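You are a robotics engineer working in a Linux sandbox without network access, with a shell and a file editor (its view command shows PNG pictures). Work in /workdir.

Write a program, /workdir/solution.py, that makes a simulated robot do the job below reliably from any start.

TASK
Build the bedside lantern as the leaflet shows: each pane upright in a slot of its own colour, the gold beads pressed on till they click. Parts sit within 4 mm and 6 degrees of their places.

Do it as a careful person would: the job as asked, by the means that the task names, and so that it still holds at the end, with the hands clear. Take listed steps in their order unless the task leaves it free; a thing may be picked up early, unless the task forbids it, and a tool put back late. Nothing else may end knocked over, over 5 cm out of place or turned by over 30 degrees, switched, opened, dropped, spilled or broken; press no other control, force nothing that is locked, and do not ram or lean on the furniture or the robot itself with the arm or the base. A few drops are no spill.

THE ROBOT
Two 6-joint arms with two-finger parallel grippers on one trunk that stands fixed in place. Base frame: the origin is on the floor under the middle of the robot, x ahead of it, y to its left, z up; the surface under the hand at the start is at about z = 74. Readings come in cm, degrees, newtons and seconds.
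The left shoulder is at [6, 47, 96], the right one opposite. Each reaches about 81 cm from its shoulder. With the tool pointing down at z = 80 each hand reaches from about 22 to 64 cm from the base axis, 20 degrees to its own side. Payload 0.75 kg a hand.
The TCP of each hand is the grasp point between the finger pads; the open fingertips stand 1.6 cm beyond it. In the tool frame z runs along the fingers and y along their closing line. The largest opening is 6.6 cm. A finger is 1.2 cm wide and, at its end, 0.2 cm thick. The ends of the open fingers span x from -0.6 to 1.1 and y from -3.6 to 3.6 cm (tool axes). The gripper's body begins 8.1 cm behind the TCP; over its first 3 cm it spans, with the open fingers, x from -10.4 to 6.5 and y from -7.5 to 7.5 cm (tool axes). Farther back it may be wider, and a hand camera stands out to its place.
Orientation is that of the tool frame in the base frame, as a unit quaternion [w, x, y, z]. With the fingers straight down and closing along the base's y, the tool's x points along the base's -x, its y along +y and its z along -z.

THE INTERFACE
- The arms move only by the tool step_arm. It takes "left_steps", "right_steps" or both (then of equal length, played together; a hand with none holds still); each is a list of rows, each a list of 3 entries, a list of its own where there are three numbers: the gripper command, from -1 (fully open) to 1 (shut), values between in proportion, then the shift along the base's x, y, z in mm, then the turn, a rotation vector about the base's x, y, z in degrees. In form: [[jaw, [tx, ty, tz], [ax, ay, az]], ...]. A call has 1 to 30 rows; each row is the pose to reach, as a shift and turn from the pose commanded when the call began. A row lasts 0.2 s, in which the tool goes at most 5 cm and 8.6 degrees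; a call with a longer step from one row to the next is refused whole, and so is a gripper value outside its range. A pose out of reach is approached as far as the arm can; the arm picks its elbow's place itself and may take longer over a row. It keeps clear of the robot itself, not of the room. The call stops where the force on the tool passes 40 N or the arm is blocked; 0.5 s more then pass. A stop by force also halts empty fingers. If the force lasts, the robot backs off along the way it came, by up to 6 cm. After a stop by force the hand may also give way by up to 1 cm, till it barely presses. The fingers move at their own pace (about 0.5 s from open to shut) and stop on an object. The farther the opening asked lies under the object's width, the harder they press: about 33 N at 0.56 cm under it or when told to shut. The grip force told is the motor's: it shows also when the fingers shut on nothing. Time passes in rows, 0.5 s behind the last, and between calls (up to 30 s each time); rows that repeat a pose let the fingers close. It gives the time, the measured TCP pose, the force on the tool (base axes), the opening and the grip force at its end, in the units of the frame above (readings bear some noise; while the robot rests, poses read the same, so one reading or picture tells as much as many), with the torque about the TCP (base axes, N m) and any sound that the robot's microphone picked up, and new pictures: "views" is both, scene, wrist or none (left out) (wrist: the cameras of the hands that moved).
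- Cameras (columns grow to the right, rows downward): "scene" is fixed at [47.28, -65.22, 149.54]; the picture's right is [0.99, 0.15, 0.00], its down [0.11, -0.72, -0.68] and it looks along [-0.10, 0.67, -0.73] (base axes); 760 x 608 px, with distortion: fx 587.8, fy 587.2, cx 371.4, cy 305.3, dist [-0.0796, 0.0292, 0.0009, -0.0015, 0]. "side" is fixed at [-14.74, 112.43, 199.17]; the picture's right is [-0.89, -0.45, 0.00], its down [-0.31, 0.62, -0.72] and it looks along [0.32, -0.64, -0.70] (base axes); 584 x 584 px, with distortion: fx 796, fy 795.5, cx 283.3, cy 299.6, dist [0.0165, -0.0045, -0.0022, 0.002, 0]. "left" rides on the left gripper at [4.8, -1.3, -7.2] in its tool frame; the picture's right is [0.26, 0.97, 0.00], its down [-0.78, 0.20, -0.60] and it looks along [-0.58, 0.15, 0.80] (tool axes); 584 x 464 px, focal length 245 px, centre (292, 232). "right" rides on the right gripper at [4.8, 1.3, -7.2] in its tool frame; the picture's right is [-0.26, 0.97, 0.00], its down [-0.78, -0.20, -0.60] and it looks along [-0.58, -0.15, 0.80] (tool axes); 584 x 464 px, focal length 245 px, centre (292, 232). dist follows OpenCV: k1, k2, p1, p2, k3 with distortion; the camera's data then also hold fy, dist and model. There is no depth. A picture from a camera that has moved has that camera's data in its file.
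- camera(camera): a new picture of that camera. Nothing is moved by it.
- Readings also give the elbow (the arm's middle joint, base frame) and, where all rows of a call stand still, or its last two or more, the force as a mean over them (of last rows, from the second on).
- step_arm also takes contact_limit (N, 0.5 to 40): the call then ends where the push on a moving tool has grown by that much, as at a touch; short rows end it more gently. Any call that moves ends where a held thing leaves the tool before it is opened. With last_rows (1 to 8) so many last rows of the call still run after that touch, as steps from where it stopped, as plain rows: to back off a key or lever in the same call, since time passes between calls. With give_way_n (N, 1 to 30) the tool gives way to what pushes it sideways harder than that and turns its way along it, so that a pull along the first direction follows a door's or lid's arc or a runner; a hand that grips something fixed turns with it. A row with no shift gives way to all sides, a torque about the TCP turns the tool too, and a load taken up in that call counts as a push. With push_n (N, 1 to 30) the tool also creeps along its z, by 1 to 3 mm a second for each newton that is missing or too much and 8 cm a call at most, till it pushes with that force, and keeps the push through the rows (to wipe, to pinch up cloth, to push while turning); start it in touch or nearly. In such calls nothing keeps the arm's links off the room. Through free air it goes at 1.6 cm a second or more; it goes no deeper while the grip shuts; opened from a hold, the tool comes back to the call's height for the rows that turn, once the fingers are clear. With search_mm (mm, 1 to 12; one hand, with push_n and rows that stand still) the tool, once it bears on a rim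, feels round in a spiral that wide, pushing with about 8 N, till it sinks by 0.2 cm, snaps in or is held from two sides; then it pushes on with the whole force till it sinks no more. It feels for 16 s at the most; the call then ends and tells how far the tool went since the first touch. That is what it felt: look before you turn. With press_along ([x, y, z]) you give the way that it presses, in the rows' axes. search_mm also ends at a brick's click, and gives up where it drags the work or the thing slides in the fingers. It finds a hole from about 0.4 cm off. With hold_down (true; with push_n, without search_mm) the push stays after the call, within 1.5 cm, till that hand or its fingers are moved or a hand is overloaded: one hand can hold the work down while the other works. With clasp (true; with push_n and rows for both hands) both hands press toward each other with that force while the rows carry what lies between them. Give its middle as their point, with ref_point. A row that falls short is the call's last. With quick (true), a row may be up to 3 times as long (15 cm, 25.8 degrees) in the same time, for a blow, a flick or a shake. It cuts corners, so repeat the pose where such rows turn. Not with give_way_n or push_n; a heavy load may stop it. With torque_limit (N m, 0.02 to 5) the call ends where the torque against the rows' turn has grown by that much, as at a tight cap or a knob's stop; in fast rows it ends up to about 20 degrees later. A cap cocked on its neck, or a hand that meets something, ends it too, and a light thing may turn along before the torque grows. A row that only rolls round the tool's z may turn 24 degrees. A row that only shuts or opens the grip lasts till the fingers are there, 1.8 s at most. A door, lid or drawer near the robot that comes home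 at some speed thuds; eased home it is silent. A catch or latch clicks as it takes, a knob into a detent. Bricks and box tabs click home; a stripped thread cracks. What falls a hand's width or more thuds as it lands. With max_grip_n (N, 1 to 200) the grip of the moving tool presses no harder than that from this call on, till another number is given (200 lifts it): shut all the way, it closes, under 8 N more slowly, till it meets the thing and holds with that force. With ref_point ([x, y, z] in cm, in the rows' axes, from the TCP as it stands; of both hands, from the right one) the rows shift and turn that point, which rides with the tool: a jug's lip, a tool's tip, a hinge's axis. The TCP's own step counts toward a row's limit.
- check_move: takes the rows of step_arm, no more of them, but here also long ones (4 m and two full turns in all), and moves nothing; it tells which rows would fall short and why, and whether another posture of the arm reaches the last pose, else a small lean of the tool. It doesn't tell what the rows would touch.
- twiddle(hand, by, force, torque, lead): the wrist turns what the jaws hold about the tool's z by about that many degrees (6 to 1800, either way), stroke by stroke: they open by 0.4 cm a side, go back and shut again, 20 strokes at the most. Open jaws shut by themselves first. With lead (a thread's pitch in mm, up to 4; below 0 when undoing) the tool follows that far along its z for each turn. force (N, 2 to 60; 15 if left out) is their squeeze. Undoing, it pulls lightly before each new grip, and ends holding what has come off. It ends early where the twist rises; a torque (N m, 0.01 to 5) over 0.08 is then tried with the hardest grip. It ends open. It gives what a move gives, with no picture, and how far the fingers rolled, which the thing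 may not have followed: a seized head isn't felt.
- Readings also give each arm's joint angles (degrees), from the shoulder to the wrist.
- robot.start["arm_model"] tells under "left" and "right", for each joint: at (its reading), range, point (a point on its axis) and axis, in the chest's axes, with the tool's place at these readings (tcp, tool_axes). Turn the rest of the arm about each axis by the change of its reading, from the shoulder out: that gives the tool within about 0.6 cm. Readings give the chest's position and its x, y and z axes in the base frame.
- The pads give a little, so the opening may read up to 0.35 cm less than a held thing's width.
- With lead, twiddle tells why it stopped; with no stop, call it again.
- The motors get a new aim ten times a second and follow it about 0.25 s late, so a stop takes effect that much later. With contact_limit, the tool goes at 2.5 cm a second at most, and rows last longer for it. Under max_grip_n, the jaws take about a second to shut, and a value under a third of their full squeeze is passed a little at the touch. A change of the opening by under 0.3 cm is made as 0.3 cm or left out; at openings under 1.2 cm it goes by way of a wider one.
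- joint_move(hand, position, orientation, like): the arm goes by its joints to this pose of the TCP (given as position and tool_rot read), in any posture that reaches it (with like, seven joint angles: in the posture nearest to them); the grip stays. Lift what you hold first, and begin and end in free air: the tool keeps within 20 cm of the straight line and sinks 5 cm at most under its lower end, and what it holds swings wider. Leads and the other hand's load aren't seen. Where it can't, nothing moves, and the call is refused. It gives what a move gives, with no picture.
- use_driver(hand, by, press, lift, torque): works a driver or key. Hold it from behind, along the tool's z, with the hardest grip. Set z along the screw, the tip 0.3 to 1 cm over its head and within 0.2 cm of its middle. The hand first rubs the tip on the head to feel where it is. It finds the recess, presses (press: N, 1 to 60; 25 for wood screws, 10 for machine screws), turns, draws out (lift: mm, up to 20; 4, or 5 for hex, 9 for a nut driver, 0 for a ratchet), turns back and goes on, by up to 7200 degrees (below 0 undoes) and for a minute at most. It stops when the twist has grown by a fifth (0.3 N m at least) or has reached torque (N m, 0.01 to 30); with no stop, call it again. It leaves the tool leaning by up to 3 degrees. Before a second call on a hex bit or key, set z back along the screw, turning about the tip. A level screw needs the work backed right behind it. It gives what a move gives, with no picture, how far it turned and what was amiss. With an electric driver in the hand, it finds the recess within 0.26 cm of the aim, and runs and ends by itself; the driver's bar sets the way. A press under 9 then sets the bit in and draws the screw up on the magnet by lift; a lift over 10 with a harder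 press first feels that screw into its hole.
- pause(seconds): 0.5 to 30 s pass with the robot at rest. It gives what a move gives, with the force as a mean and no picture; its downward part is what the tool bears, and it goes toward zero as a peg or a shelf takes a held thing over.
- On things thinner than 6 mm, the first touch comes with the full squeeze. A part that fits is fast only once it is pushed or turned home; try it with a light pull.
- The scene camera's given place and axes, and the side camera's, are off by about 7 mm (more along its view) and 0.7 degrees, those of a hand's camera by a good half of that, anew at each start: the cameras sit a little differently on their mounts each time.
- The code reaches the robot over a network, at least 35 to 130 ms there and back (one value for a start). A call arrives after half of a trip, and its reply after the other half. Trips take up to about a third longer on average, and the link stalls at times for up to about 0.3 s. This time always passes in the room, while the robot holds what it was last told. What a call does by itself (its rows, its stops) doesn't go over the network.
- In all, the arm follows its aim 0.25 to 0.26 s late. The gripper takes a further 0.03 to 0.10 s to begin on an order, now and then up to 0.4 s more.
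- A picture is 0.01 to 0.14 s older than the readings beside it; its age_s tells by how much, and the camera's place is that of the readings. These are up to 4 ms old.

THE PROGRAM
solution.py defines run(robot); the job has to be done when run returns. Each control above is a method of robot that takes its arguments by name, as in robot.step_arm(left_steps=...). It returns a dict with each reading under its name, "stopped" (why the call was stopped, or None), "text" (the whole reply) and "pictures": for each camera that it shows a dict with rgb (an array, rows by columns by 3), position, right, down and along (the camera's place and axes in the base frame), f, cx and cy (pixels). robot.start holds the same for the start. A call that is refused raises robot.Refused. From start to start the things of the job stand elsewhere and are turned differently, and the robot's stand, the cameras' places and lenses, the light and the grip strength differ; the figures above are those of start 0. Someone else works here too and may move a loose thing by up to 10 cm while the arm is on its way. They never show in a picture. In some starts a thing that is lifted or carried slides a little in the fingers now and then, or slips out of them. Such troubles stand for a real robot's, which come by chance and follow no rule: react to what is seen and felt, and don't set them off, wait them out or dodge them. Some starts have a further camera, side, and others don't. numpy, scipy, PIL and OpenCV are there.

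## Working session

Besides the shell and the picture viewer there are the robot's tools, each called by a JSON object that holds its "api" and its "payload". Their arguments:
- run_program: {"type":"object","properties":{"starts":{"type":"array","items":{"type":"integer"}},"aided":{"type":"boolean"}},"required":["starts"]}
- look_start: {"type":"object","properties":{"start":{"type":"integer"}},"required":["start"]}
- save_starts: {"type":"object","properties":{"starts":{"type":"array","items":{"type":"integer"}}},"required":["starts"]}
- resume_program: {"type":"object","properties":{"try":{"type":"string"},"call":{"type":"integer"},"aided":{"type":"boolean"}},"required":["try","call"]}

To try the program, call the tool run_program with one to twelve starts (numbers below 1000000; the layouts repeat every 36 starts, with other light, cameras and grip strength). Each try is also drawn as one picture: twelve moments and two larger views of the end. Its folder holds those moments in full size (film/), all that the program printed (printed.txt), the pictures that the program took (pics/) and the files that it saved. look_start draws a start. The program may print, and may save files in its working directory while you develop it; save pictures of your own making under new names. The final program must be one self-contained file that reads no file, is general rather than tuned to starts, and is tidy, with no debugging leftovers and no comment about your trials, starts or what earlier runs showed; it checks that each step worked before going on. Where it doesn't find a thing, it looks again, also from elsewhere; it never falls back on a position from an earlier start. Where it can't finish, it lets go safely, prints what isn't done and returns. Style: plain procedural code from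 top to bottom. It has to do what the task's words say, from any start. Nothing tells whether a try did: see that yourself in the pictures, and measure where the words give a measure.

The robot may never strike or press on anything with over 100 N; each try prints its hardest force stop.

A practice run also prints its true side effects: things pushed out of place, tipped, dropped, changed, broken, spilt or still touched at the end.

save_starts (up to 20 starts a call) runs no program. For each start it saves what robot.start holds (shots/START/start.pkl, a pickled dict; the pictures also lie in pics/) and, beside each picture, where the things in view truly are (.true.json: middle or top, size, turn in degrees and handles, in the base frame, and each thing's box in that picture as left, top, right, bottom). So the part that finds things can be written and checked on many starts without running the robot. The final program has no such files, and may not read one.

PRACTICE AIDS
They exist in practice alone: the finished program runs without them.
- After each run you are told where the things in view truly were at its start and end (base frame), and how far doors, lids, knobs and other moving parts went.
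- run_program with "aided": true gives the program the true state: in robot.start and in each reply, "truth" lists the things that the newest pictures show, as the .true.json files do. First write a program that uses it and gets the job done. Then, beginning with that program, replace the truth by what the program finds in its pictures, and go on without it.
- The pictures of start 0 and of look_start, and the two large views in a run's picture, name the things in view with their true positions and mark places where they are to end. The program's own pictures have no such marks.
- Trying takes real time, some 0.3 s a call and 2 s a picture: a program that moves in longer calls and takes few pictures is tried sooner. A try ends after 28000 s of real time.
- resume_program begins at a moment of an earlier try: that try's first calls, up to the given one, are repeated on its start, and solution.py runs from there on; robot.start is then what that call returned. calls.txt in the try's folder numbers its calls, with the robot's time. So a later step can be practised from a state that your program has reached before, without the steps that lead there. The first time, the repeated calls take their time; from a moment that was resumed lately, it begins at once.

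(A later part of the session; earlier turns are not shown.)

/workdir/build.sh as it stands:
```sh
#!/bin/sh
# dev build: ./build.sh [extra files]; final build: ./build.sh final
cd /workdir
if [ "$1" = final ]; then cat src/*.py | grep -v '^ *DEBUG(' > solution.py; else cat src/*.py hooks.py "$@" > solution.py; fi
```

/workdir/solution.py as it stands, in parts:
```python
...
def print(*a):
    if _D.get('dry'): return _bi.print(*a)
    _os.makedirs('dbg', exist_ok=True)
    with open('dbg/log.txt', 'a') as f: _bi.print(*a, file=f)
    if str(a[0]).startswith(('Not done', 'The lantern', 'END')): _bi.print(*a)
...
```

```bash
cd /workdir; cat src/a_base.py src/b_solid.py src/c_edges.py src/e_arm.py; ./build.sh final; wc solution.py; awk 'length>120' solution.py | wc -l;  awk 'length>130' solution.py | wc -l
```

```text
"""Builds the bedside lantern: candle, six panes, six posts, roof, six beads.

The program keeps a model of the kit and of its own arms, matches the model's edges to every picture it takes, and
plans each grip and each path in that model. Lengths are in cm, angles in degrees.
"""
import cv2
import numpy as np
from scipy.spatial import ConvexHull, cKDTree
from scipy.spatial.transform import Rotation

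cv2.setNumThreads(1)

# ---------------------------------------------------------------- poses (4 x 4 matrices, or stacks of them)

UP = np.array([0.0, 0.0, 1.0])


def unit(v):
    return v / np.maximum(np.linalg.norm(v, axis=-1, keepdims=True), 1e-9)


def pose(axes, origin):
    T = np.zeros(np.broadcast_shapes(np.shape(axes)[:-2], np.shape(origin)[:-1]) + (4, 4))
    T[..., :3, :3], T[..., :3, 3], T[..., 3, 3] = axes, origin, 1
    return T


def shift(x, y=None, z=0.0):
    return pose(np.eye(3), x if y is None else np.stack(np.broadcast_arrays(x, y, z), axis=-1))


def turn(axis, degrees):
    i, j = {"x": (1, 2), "y": (2, 0), "z": (0, 1)}[axis]
    T = shift(np.zeros(np.shape(degrees) + (3,)))
    T[..., i, i] = T[..., j, j] = np.cos(np.radians(degrees))
    T[..., j, i] = np.sin(np.radians(degrees))
    T[..., i, j] = -T[..., j, i]
    return T


def inverse(T):
    return pose(T[..., :3, :3].swapaxes(-1, -2), -(T[..., None, :3, 3] @ T[..., :3, :3])[..., 0, :])


def apply(T, points):
    origin = T[..., :3, 3] if np.ndim(points) == 1 else T[..., None, :3, 3]
    return np.asarray(points, float) @ T[..., :3, :3].swapaxes(-1, -2) + origin


def twist(v):
    """Pose from a shift and a rotation vector."""
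    v = np.array(v, float)
    return pose(Rotation.from_rotvec(v[..., 3:], degrees=True).as_matrix(), v[..., :3])


def untwist(T):
    return np.concatenate([T[..., :3, 3], Rotation.from_matrix(T[..., :3, :3]).as_rotvec(degrees=True)], axis=-1)


def carry_over(T):
    """Matrix that takes a small twist in the frame T to the same motion in T's parent frame."""
    axes = T[:3, :3]
    return np.block([[axes, np.radians(np.cross(T[:3, 3], axes.T).T)], [np.zeros((3, 3)), axes]])


def heading(v):
    return np.degrees(np.arctan2(v[..., 1], v[..., 0]))


def wrap(degrees, period=360.0):
    return (degrees + period / 2) % period - period / 2


# ---------------------------------------------------------------- convex solids

def solid(points, colour, edges=True):
    """Convex hull of the points, with its planes and, if asked, the edges that pictures are matched to."""
    points = np.asarray(points, float)
    hull = ConvexHull(points)
    face = np.repeat(np.arange(len(hull.simplices)), 3)
    corner = np.tile(np.arange(3), len(hull.simplices))
    other = hull.neighbors.ravel()
    bend = np.sum(hull.equations[face, :3] * hull.equations[other, :3], axis=1)
    keep = (face < other) & (bend < 0.9999) & edges
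    face, corner, other = face[keep], corner[keep], other[keep]
    ends = np.stack([hull.simplices[face, (corner + 1) % 3], hull.simplices[face, (corner + 2) % 3]], axis=1)
    middle = (points.min(0) + points.max(0)) / 2
    return {"points": points, "colour": np.array(colour, float), "planes": np.unique(hull.equations.round(5), axis=0),
            "ends": ends, "sides": np.stack([hull.equations[face], hull.equations[other]], axis=1),
            "sharp": bend[keep] < 0.8, "middle": middle, "radius": np.linalg.norm(points - middle, axis=1).max()}


def lathe(profile, sides=24):
    """Points of a round body about z from (radius, height) pairs; with six sides the radius is that of the corners."""
    a = np.radians((np.arange(sides) + 0.5) * 360 / sides)
    grow = 1.0 if sides == 6 else 1 + (1 - np.cos(np.pi / sides)) * 2 / 3
    return np.concatenate([np.stack([r * grow * np.cos(a), r * grow * np.sin(a), np.full(sides, z)], 1)
                           for r, z in profile])


def box(xs, ys, zs):
    return np.array([(x, y, z) for x in xs for y in ys for z in zs], float)


def shape(solids):
    """Solids gathered into one body, with their edges in common arrays."""
    first = np.cumsum([0] + [len(s["points"]) for s in solids])
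    body = {key: np.concatenate([s[key] for s in solids]) for key in ("points", "sides", "sharp")}
    body["ends"] = np.concatenate([s["ends"] + k for s, k in zip(solids, first)])
    body["owner"] = np.concatenate([np.full(len(s["ends"]), k) for k, s in enumerate(solids)])
    body["middles"] = np.array([s["middle"] for s in solids])
    body["radii"] = np.array([s["radius"] for s in solids])
    body["solids"] = solids
    return body


def cast(bodies, eye, rays):
    """First hit of each unit ray on a list of (shape, pose): distance, body number, solid number and shaded colour."""
    near = np.full(len(rays), 1e-4)
    which, part = np.full(len(rays), -1), np.full(len(rays), -1)
    colour = np.full((len(rays), 3), (150.0, 125.0, 100.0))
    for b, (body, T) in enumerate(bodies):
        origin, local = apply(inverse(T), eye), rays @ T[:3, :3]
        to = body["middles"] - origin
        tangent = np.sum(to * to, axis=1) - body["radii"] ** 2
        inside = to @ local.T > np.where(tangent > 0, np.sqrt(np.abs(tangent)), -1e9)[:, None]
        for k in np.flatnonzero(inside.any(1)):
            planes, index = body["solids"][k]["planes"], np.flatnonzero(inside[k])
            gap = planes[:, :3] @ origin + planes[:, 3]
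            front = gap > 0
            if not front.any():
                continue
            nearness = (planes[:, :3] / (-gap[:, None] + 1e-12)) @ local[index].T
            enter = nearness[front].min(0)
            hit = (enter > nearness[~front].max(0, initial=0)) & (enter > near[index])
            index = index[hit]
            rise = planes[front][nearness[front][:, hit].argmin(0), :3] @ T[2, :3]
            near[index], which[index], part[index] = enter[hit], b, k
            colour[index] = body["solids"][k]["colour"] * (0.62 + 0.38 * np.maximum(rise[:, None], -0.3))
    return 1 / near, which, part, colour


# ---------------------------------------------------------------- edges in pictures

def tint(rgb):
    """Colours as (brightness, redness, blueness) on a log scale, so that differences do not depend on the light."""
    v = np.log(np.asarray(rgb, np.float32) + 14)
    return np.stack([0.45 * v[..., 1], v[..., 0] - v[..., 1], v[..., 2] - v[..., 1]], axis=-1)


def prepare(picture):
    """A picture without lens distortion, with its pinhole data and its camera's stated pose."""
    rgb, f, centre = picture["rgb"], picture["f"], np.array([picture["cx"], picture["cy"]])
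    if "dist" in picture:
        lens = np.array([[f, 0, centre[0]], [0, picture.get("fy", f), centre[1]], [0, 0, 1]])
        pinhole = np.array([[f, 0, centre[0]], [0, f, centre[1]], [0, 0, 1]])
        rgb = cv2.undistort(rgb, lens, np.array(picture["dist"], float), None, pinhole)
    rgb = cv2.GaussianBlur(rgb.astype(np.float32), (0, 0), 0.55)
    axes = Rotation.from_matrix(np.array([picture["right"], picture["down"], picture["along"]]).T).as_matrix()
    return {"rgb": rgb, "tint": tint(rgb), "f": f, "centre": centre - 0.5, "size": np.array(rgb.shape[1::-1]),
            "stated": pose(axes, picture["position"])}


def project(view, camera, points):
    p = apply(inverse(camera), points)
    return view["centre"] + view["f"] * p[..., :2] / np.maximum(p[..., 2:], 0.05), p[..., 2]


def rays_through(view, camera, pixels):
    flat = (pixels - view["centre"]) / view["f"]
    return unit(np.c_[flat, np.ones(len(flat))] @ camera[:3, :3].T)


def in_picture(view, pixels, border=3):
    return np.all((pixels > border) & (pixels < view["size"] - 1 - border), axis=-1)


def look_up(image, pixels):
    flat = np.ascontiguousarray(pixels.reshape(len(pixels), -1, 2), np.float32)
    return cv2.remap(image, flat, None, cv2.INTER_LINEAR, borderMode=cv2.BORDER_REPLICATE).reshape(*pixels.shape[:-1], -1)


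def edge_samples(view, camera, bodies, wanted, spacing=4.0, most=400):
    """Points on the visible edges of the wanted bodies, each with the colours expected on its two sides."""
    eye, found = camera[:3, 3], []
    for b in wanted:
        body, T = bodies[b]
        facing = body["sides"] @ np.r_[apply(inverse(T), eye), 1] > 0
        edge = np.flatnonzero(np.where(body["sharp"], facing.any(1), facing[:, 0] != facing[:, 1]))
        a, z = apply(T, body["points"])[body["ends"][edge].T]
        count = np.ceil(np.linalg.norm(z - a, axis=1) / 0.15).astype(int)
        i = np.repeat(np.arange(len(edge)), count)
        along = (np.arange(len(i)) - np.repeat(np.cumsum(count) - count, count) + 0.5) / count[i]
        step = ((z - a) / count[:, None])[i]
        points = a[i] + (z - a)[i] * along[:, None]
        pixels, depth = project(view, camera, points)
        tangent = (project(view, camera, points + 0.01 * step)[0] - pixels) * 100
        length = np.cumsum(np.linalg.norm(tangent, axis=1) * (in_picture(view, pixels) & (depth > 2)))
        if len(length) and length[-1] > 0:
            k = np.flatnonzero(np.diff(np.floor(length / max(spacing, length[-1] / most)), prepend=0))
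            found.append((np.full(len(k), b), body["owner"][edge[i[k]]], edge[i[k]], along[k], points[k], step[k],
                          pixels[k], unit(tangent[k, ::-1] * [1, -1])))
    if not sum(len(f[0]) for f in found):
        return None
    s = dict(zip(("body", "part", "edge", "along", "point", "step", "pixel", "normal"), map(np.concatenate, zip(*found))))
    beside = np.concatenate([s["pixel"] - 0.9 * s["normal"], s["pixel"] + 0.9 * s["normal"]])
    distance, which, part, colour = (v.reshape(2, len(s["body"]), -1) for v in
                                     cast(bodies, eye, rays_through(view, camera, beside)))
    own = (which[..., 0] == s["body"]) & (part[..., 0] == s["part"])
    clear = own | (distance[..., 0] > np.linalg.norm(s["point"] - eye, axis=1) - 0.4)
    s["contrast"] = tint(colour[1]) - tint(colour[0])
    s["inner"] = np.where(own[0], -1.0, 1.0)
    s["colour"] = tint(np.where(own[0][:, None], colour[0], colour[1]))
    keep = own.any(0) & clear.all(0) & (np.linalg.norm(s["contrast"], axis=1) > 0.1)
    return {key: v[keep] for key, v in s.items()} if keep.sum() > 3 else None


def likeness(seen, expected):
    """0 to 1: how much a change of colour across an edge is like the expected one."""
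    size, due = np.linalg.norm(seen, axis=-1), np.linalg.norm(expected, axis=-1)
    cos = np.maximum(np.sum(seen * expected, axis=-1) / (size * due + 1e-6), 0)
    return cos ** 2 * np.minimum(size / (0.06 + 0.35 * due), 1) ** 2


def edge_candidates(view, s, reach):
    """For each sample, the offsets (pixels along its normal) of the picture's edges nearby, and their likeness."""
    d = np.arange(-reach - 1.5, reach + 1.6, 0.5)
    line = s["pixel"][:, None] + d[None, :, None] * s["normal"][:, None]
    aside = 0.8 * s["normal"][:, None, ::-1] * [1, -1]
    rgb = (look_up(view["rgb"], line + aside) + look_up(view["rgb"], line - aside)) / 2
    slope = np.linalg.norm(rgb[:, 2:] - rgb[:, :-2], axis=2)
    before, peak, after = slope[:, 1:-3], slope[:, 2:-2], slope[:, 3:-1]
    colours = tint(rgb)
    weight = likeness(colours[:, 6:] - colours[:, :-6], s["contrast"][:, None]) * (peak >= before) * (peak > after)
    weight *= in_picture(view, line[:, 3:-3], 1)
    offset = d[3:-3] + np.clip(0.25 * (after - before) / (2 * peak - before - after + 1e-6), -0.25, 0.25)
    best = np.argsort(-weight, axis=1)[:, :6]
    return np.take_along_axis(offset, best, 1), np.take_along_axis(weight, best, 1)


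def edge_scores(view, s, pixels, normals, width):
    """Mean likeness of the picture's edges to the samples, for many trial placings (first axis) of them."""
    key = ("smooth", width)
    if key not in view:
        view[key] = cv2.GaussianBlur(view["tint"], (0, 0), 0.5 * width)
    seen = look_up(view[key], pixels + width * normals) - look_up(view[key], pixels - width * normals)
    return np.mean(likeness(seen, s["contrast"]) * in_picture(view, pixels), axis=1)


# ---------------------------------------------------------------- the arms

HANDS = ("left", "right")
OTHER = {"left": "right", "right": "left"}
SHOULDER = {"left": np.array([6.0, 47.0, 96.0]), "right": np.array([6.0, -47.0, 96.0])}
ELBOW_OFFSET, UPPER_ARM, FOREARM, WRIST = 5.955, 30.0, 30.0, 19.97
JOINT_AXES = "zyyzyz"
LINKS = shift(np.array([[0, 0, 0], [0, 0, 0], [ELBOW_OFFSET, 0, UPPER_ARM], [0, 0, FOREARM], [0, 0, 0], [0, 0, 0]], float))
JOINT_LOW, JOINT_HIGH = np.array([-100, -60, 24, -135, 10, -165]), np.array([100, 68.5, 145, 135, 120, 165])
JOINT_LEEWAY = np.array([8, 1.5, 8, 20, 5, 8])  # how far a correction may go past the limits that plans keep to
FINGERS_DOWN = turn("y", 180)
WIDEST = 6.6
TIP = np.array([0.88, 0, 1.45])  # where shut fingers that slant down touch a top

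FINGER = np.vstack([box((-0.17, 0.83), (0, 0.13), (1.65,)), box((-2.6, 2.3), (0.6, 2.6), (-4.6, -7.1))])
GRIPPER_BOXES = [((-1.75, 1.6), (-7.5, 7.5), (-9.6, -7.1)), ((-11.8, 0), (-2.6, 2.6), (-15, -10.3)),
                 ((-2.7, 2.7), (-2.7, 2.7), (-22, -9.6)), ((2, 6.6), (-2.5, 2.5), (-10.3, -7.6))]
FINGER_SHAPES = [shape([solid(FINGER * (1, side, 1), GREY, edges=False)]) for side in (1, -1)]
GRIPPER_SHAPE = shape([solid(box(*b), GREY, edges=False) for b in GRIPPER_BOXES])
LINK_SHAPE = shape([solid(box((-3.5, 3.5), (-3.5, 3.5), (-3, FOREARM)), GREY, edges=False)])
ROBOT_DECK = shape([solid(box((-20, 18.5), (-65, 65), (78, 84.5)), GREY, edges=False)])


def chain(joints):
    """The frames of the six joints and of the tool, from the shoulder."""
    frames, T = [], np.eye(4)
    for k, axis in enumerate(JOINT_AXES):
        T = T @ LINKS[k] @ turn(axis, joints[..., k])
        frames.append(T)
    return frames + [T @ shift(0, 0, WRIST)]


def solve_joints(T):
    """Joint angles, elbow up, for tool poses given from the shoulder; an arm that is too short comes out straight."""
    wrist = T[..., :3, 3] - WRIST * T[..., :3, 2]
    upper, lean = np.hypot(ELBOW_OFFSET, UPPER_ARM), np.arctan2(ELBOW_OFFSET, UPPER_ARM)
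    bend = np.arccos(np.clip((np.sum(wrist ** 2, axis=-1) - upper ** 2 - FOREARM ** 2) / (2 * upper * FOREARM), -1, 1))
    slope = np.arctan2(np.hypot(wrist[..., 0], wrist[..., 1]), wrist[..., 2])
    shoulder = np.degrees(slope - np.arctan2(FOREARM * np.sin(bend), upper + FOREARM * np.cos(bend)) - lean)
    waist, elbow = heading(wrist), np.degrees(bend + lean)
    M = turn("y", -shoulder - elbow) @ turn("z", -waist) @ T
    return np.stack([waist, shoulder, elbow, heading(M[..., :2, 2]), np.degrees(np.arccos(np.clip(M[..., 2, 2], -1, 1))),
                     np.degrees(np.arctan2(M[..., 2, 1], -M[..., 2, 0]))], axis=-1)


def within_limits(joints, leeway=0):
    return np.all((joints > JOINT_LOW - leeway) & (joints < JOINT_HIGH + leeway), axis=-1)
  2178  13664 110522 solution.py
43
6
```

```bash
cd /workdir; cp -r src old/src_v9; awk 'length>120 && $0 !~ /^ *DEBUG\(/ {print FILENAME":"FNR":"length":"$0}' src/*.py | sed 's#src/##'; python3 - <<'E'
import ast,re,collections
s=open('/workdir/solution.py').read(); t=ast.parse(s)
loads=collections.Counter(n.id for n in ast.walk(t) if isinstance(n,ast.Name) and isinstance(n.ctx,ast.Load))
for n in t.body:
    if isinstance(n,ast.FunctionDef):
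        if not loads[n.name]: print('unused def',n.name)
        L={x.id for x in ast.walk(n) if isinstance(x,ast.Name) and isinstance(x.ctx,ast.Load)}
        for a in [x.arg for x in n.args.args]+[x.id for x in ast.walk(n) if isinstance(x,ast.Name) and isinstance(x.ctx,ast.Store)]:
            if a not in L and a!='_': print('unused local',n.name,a)
    else:
        for x in ast.walk(n):
            if isinstance(x,ast.Name) and isinstance(x.ctx,ast.Store) and not loads[x.id]: print('unused const',x.id)
keys=collections.Counter(n.value for n in ast.walk(t) if isinstance(n,ast.Constant) and isinstance(n.value,str) and n.value.isidentifier())
kw=collections.Counter(k.arg for n in ast.walk(t) if isinstance(n,ast.Call) for k in n.keywords)
print([k for k,c in keys.items() if c+kw[k]<2])
rd={n.slice.value for n in ast.walk(t) if isinstance(n,ast.Subscript) and isinstance(n.ctx,ast.Load) and isinstance(n.slice,ast.Constant)}
print([k for k in keys if k not in rd])
E
```

```text
c_edges.py:40:122:    return cv2.remap(image, flat, None, cv2.INTER_LINEAR, borderMode=cv2.BORDER_REPLICATE).reshape(*pixels.shape[:-1], -1)
c_edges.py:65:122:    s = dict(zip(("body", "part", "edge", "along", "point", "step", "pixel", "normal"), map(np.concatenate, zip(*found))))
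d_kit.py:30:135:    solids += [solid(box((x, x + 6), (-24, 24), (-BOARD_THICKNESS, z)), CLOTH, edges=False) for x, z in ((17, 11), (23, 22), (29, 32))]
d_kit.py:33:121:    solids += [solid(lathe([(0.3, 0), (0.3, 0.6)], 8) + (-14.5, 4.18 * k - 10, 0), STAND, edges=False) for k in range(6)]
d_kit.py:90:123:    **{colour + " pane": {"shape": pane_shape(colour), "colour": FRAME[colour], "period": 180, "rests": [lying(0.26, 5.8)]}
e_arm.py:10:123:LINKS = shift(np.array([[0, 0, 0], [0, 0, 0], [ELBOW_OFFSET, 0, UPPER_ARM], [0, 0, FOREARM], [0, 0, 0], [0, 0, 0]], float))
e_arm.py:44:121:    return np.stack([waist, shoulder, elbow, heading(M[..., :2, 2]), np.degrees(np.arccos(np.clip(M[..., 2, 2], -1, 1))),
f_model.py:16:123:        world["frames"][name] = {"slot": slice(count, count + 6), "seat": None, "fast": False, "sightings": 0, "misses": 0,
f_model.py:75:124:    return [name for name, frame in world["frames"].items() if frame.get("known") is False and frame["kind"].endswith(kind)]
f_model.py:160:124:        bodies += [(finger, tool @ shift(0, side * world[hand]["gap"] / 2)) for finger, side in zip(FINGER_SHAPES, (1, -1))]
f_model.py:177:125:        arm.update(read=read, joints=joints, gap=reply[hand + "_grip_width"], force=np.array(reply[hand + "_contact_force"]))
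g_look.py:51:122:    """Corrects the model by the edges of the wanted things. Returns for each (how well it fits, its count of samples)."""
g_look.py:71:126:        fits.update({name: (match[s["name"] == name].mean(), np.sum(s["name"] == name)) for name in map(str, set(s["name"]))})
g_look.py:100:121:        add_doubt(world, name, amount * spread((1, 0.06, 1), (0.9, 14, 0.9)), placed(world, parent) @ shift(0.3, 0, 1.0))
g_look.py:148:136:        if frame["kind"] == "bead" and frame["parent"] != "plinth" and (frame["evidence"] < 2 * SURE or not good(fit) or name in alone):
g_look.py:245:127:    return np.min([np.linalg.norm(colours - tint(shade * np.array(rgb)), axis=-1) for shade in (1.2, 0.9, 0.65, 0.45)], axis=0)
g_look.py:249:121:    """The rays, in the board's frame, to patches of the kind's colour that the model does not explain; largest first."""
g_look.py:297:128:    blunders = sum(finder == view["camera"] and np.linalg.norm(at - centre(world, name)) < 3 for finder, at in world["refuted"])
g_look.py:300:121:        world["frames"][name].update(sightings=0, misses=0, inspections=0, searches=0, seat=place, finder=view["camera"])
g_look.py:319:125:    if place is None or occupant(world, place) or confirm(world, view, name, [place["pose"]], spread(0.1, (2, 3, 1)), place):
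g_look.py:322:124:        confirm(world, view, name, relative(world, "plinth", "board") @ place["pose"] @ HALF_OUT, spread(0.25, (2, 3.5, 2)))
g_look.py:337:123:        if kind == "bead" and missing(world, "plinth") + missing(world, "roof") or kind == "candle" and not world["begun"]:
h_plan.py:18:131:FINGER_SKIN = np.vstack([box((-0.17, 0.33, 0.83), (-0.45, 0, 0.13), (1.65,)), skin(FINGER, 0.9)])  # with the tip's way as it shuts
h_plan.py:90:123:             "opening": min(width + play, WIDEST), "cost": cost + (0.25 if tilt < 0 else 0) + ((abs(tilt) - 35) / 60) ** 2}
h_plan.py:96:127:END_TO_END = {"tools": turn("z", np.arange(0, 360, 15)) @ shift(0, 0, BEAD_LENGTH / 2) @ turn("x", 90) @ shift(-0.3, 0, -1.25),
h_plan.py:97:122:              "width": BEAD_LENGTH, "point": np.array([0, 0, BEAD_LENGTH / 2]), "opening": BEAD_LENGTH + 1.6, "cost": 0.3}
h_plan.py:211:122:        for T, toll in [(rest, 3.0)] if rest[2, 2] > 0.5 else [(turn("z", yaw) @ rest, 6.0) for yaw in range(0, 360, 45)]:
h_plan.py:310:123:    cost = (np.min(wrap(views[0] - np.reshape(wish[0], (-1, 1))) ** 2, axis=0) / 35 ** 2 + ((views[1] - wish[1]) / 25) ** 2
i_move.py:53:135:    take_readings(world, world["robot"].joint_move(hand=hand, position=(T[:3, 3] + SHOULDER[hand]).tolist(), orientation=[w, x, y, z]))
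i_move.py:86:124:    """Shifts the fingertips in even rows: bearing down with this force all the way or, with none, easing off by degrees."""
i_move.py:168:125:        frame["misses"] = 0 if good(fit) else frame["misses"] + amiss(fit, 60 if "plinth" in (name, frame["parent"]) else 25)
i_move.py:195:121:# board x, y (for the left hand; mirrored for the right), then azimuth, elevation, distance and roll of the line of sight
i_move.py:202:132:    if go_and_see(world, hand, apply(placed(world, "board"), (x, side * y, 2)), (side * azimuth, elevation, distance, side * roll)):
j_skills.py:6:127:RELEASE = {"pane": 0.4, "bead": 0.6}  # lowering ends this high: a pane lands more squarely by itself, a bead has to be pressed
j_skills.py:137:127:    return go_and_see(world, OTHER[hand], points[1], wish, points, other_bodies(world, name) + [(GRIPPER_SHAPE, hover)], swept)
j_skills.py:152:122:        if settle(world, hand, tool_at(world, hand, height), foot(world, hand), place["slack"], 0) < 1.3 * place["slack"]:
j_skills.py:157:122:    """Lowers the part in short steps until its foot is this high over its seat or it stalls; returns whether it is in."""
j_skills.py:246:124:    rated = np.array([[stances(world, maps, hand, frame["kind"], upright, T, 0) for T in (tools, askew)] for hand in HANDS])
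k_job.py:69:128:        leg = next_leg(world, maps, kind, start_costs(world, maps, name), finish, spare_places(world, maps, kind), direct=False)
k_job.py:150:131:    return shift(socket + by) @ turn("z", np.degrees(np.cross(lever, by)[..., 2] / (lever @ lever + 41))) @ shift(-socket) @ plinth
k_job.py:154:123:    """Slides and turns the still bare plinth a little if otherwise a pin would be out of reach; returns whether it did."""
k_job.py:166:129:            if np.all(intrusion(maps, FINGERTIP, swept[is_beyond]) < 0) and np.linalg.norm(total[:3]) < 4 and abs(total[5]) < 20:
k_job.py:219:125:    if {id(place) for _, place in tasks} != {id(place) for kind, place in world["order"] if not is_done(world, kind, place)}:
unused local strain waist
unused local strain shoulder
unused local advance cost
unused def run
['zyyzyz', 'inner', 'smooth', 'edge', 'step', 'cx', 'cy', '_tool_rot', 'fy', '_position', '_grip_width', '_steps', '_contact_force', 'snap', 'click', 'down', 'xyz']
['zyyzyz', 'blue', 'orange', 'green', 'board', 'candle', 'bead', 'left', 'y', 'inner', 'smooth', 'z', 'x', 'scene', 'side', 'edge', 'step', '_tool_rot', 'fy', '_position', '_grip_width', '_steps', '_contact_force', 'snap', 'click', 'xyz']
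```

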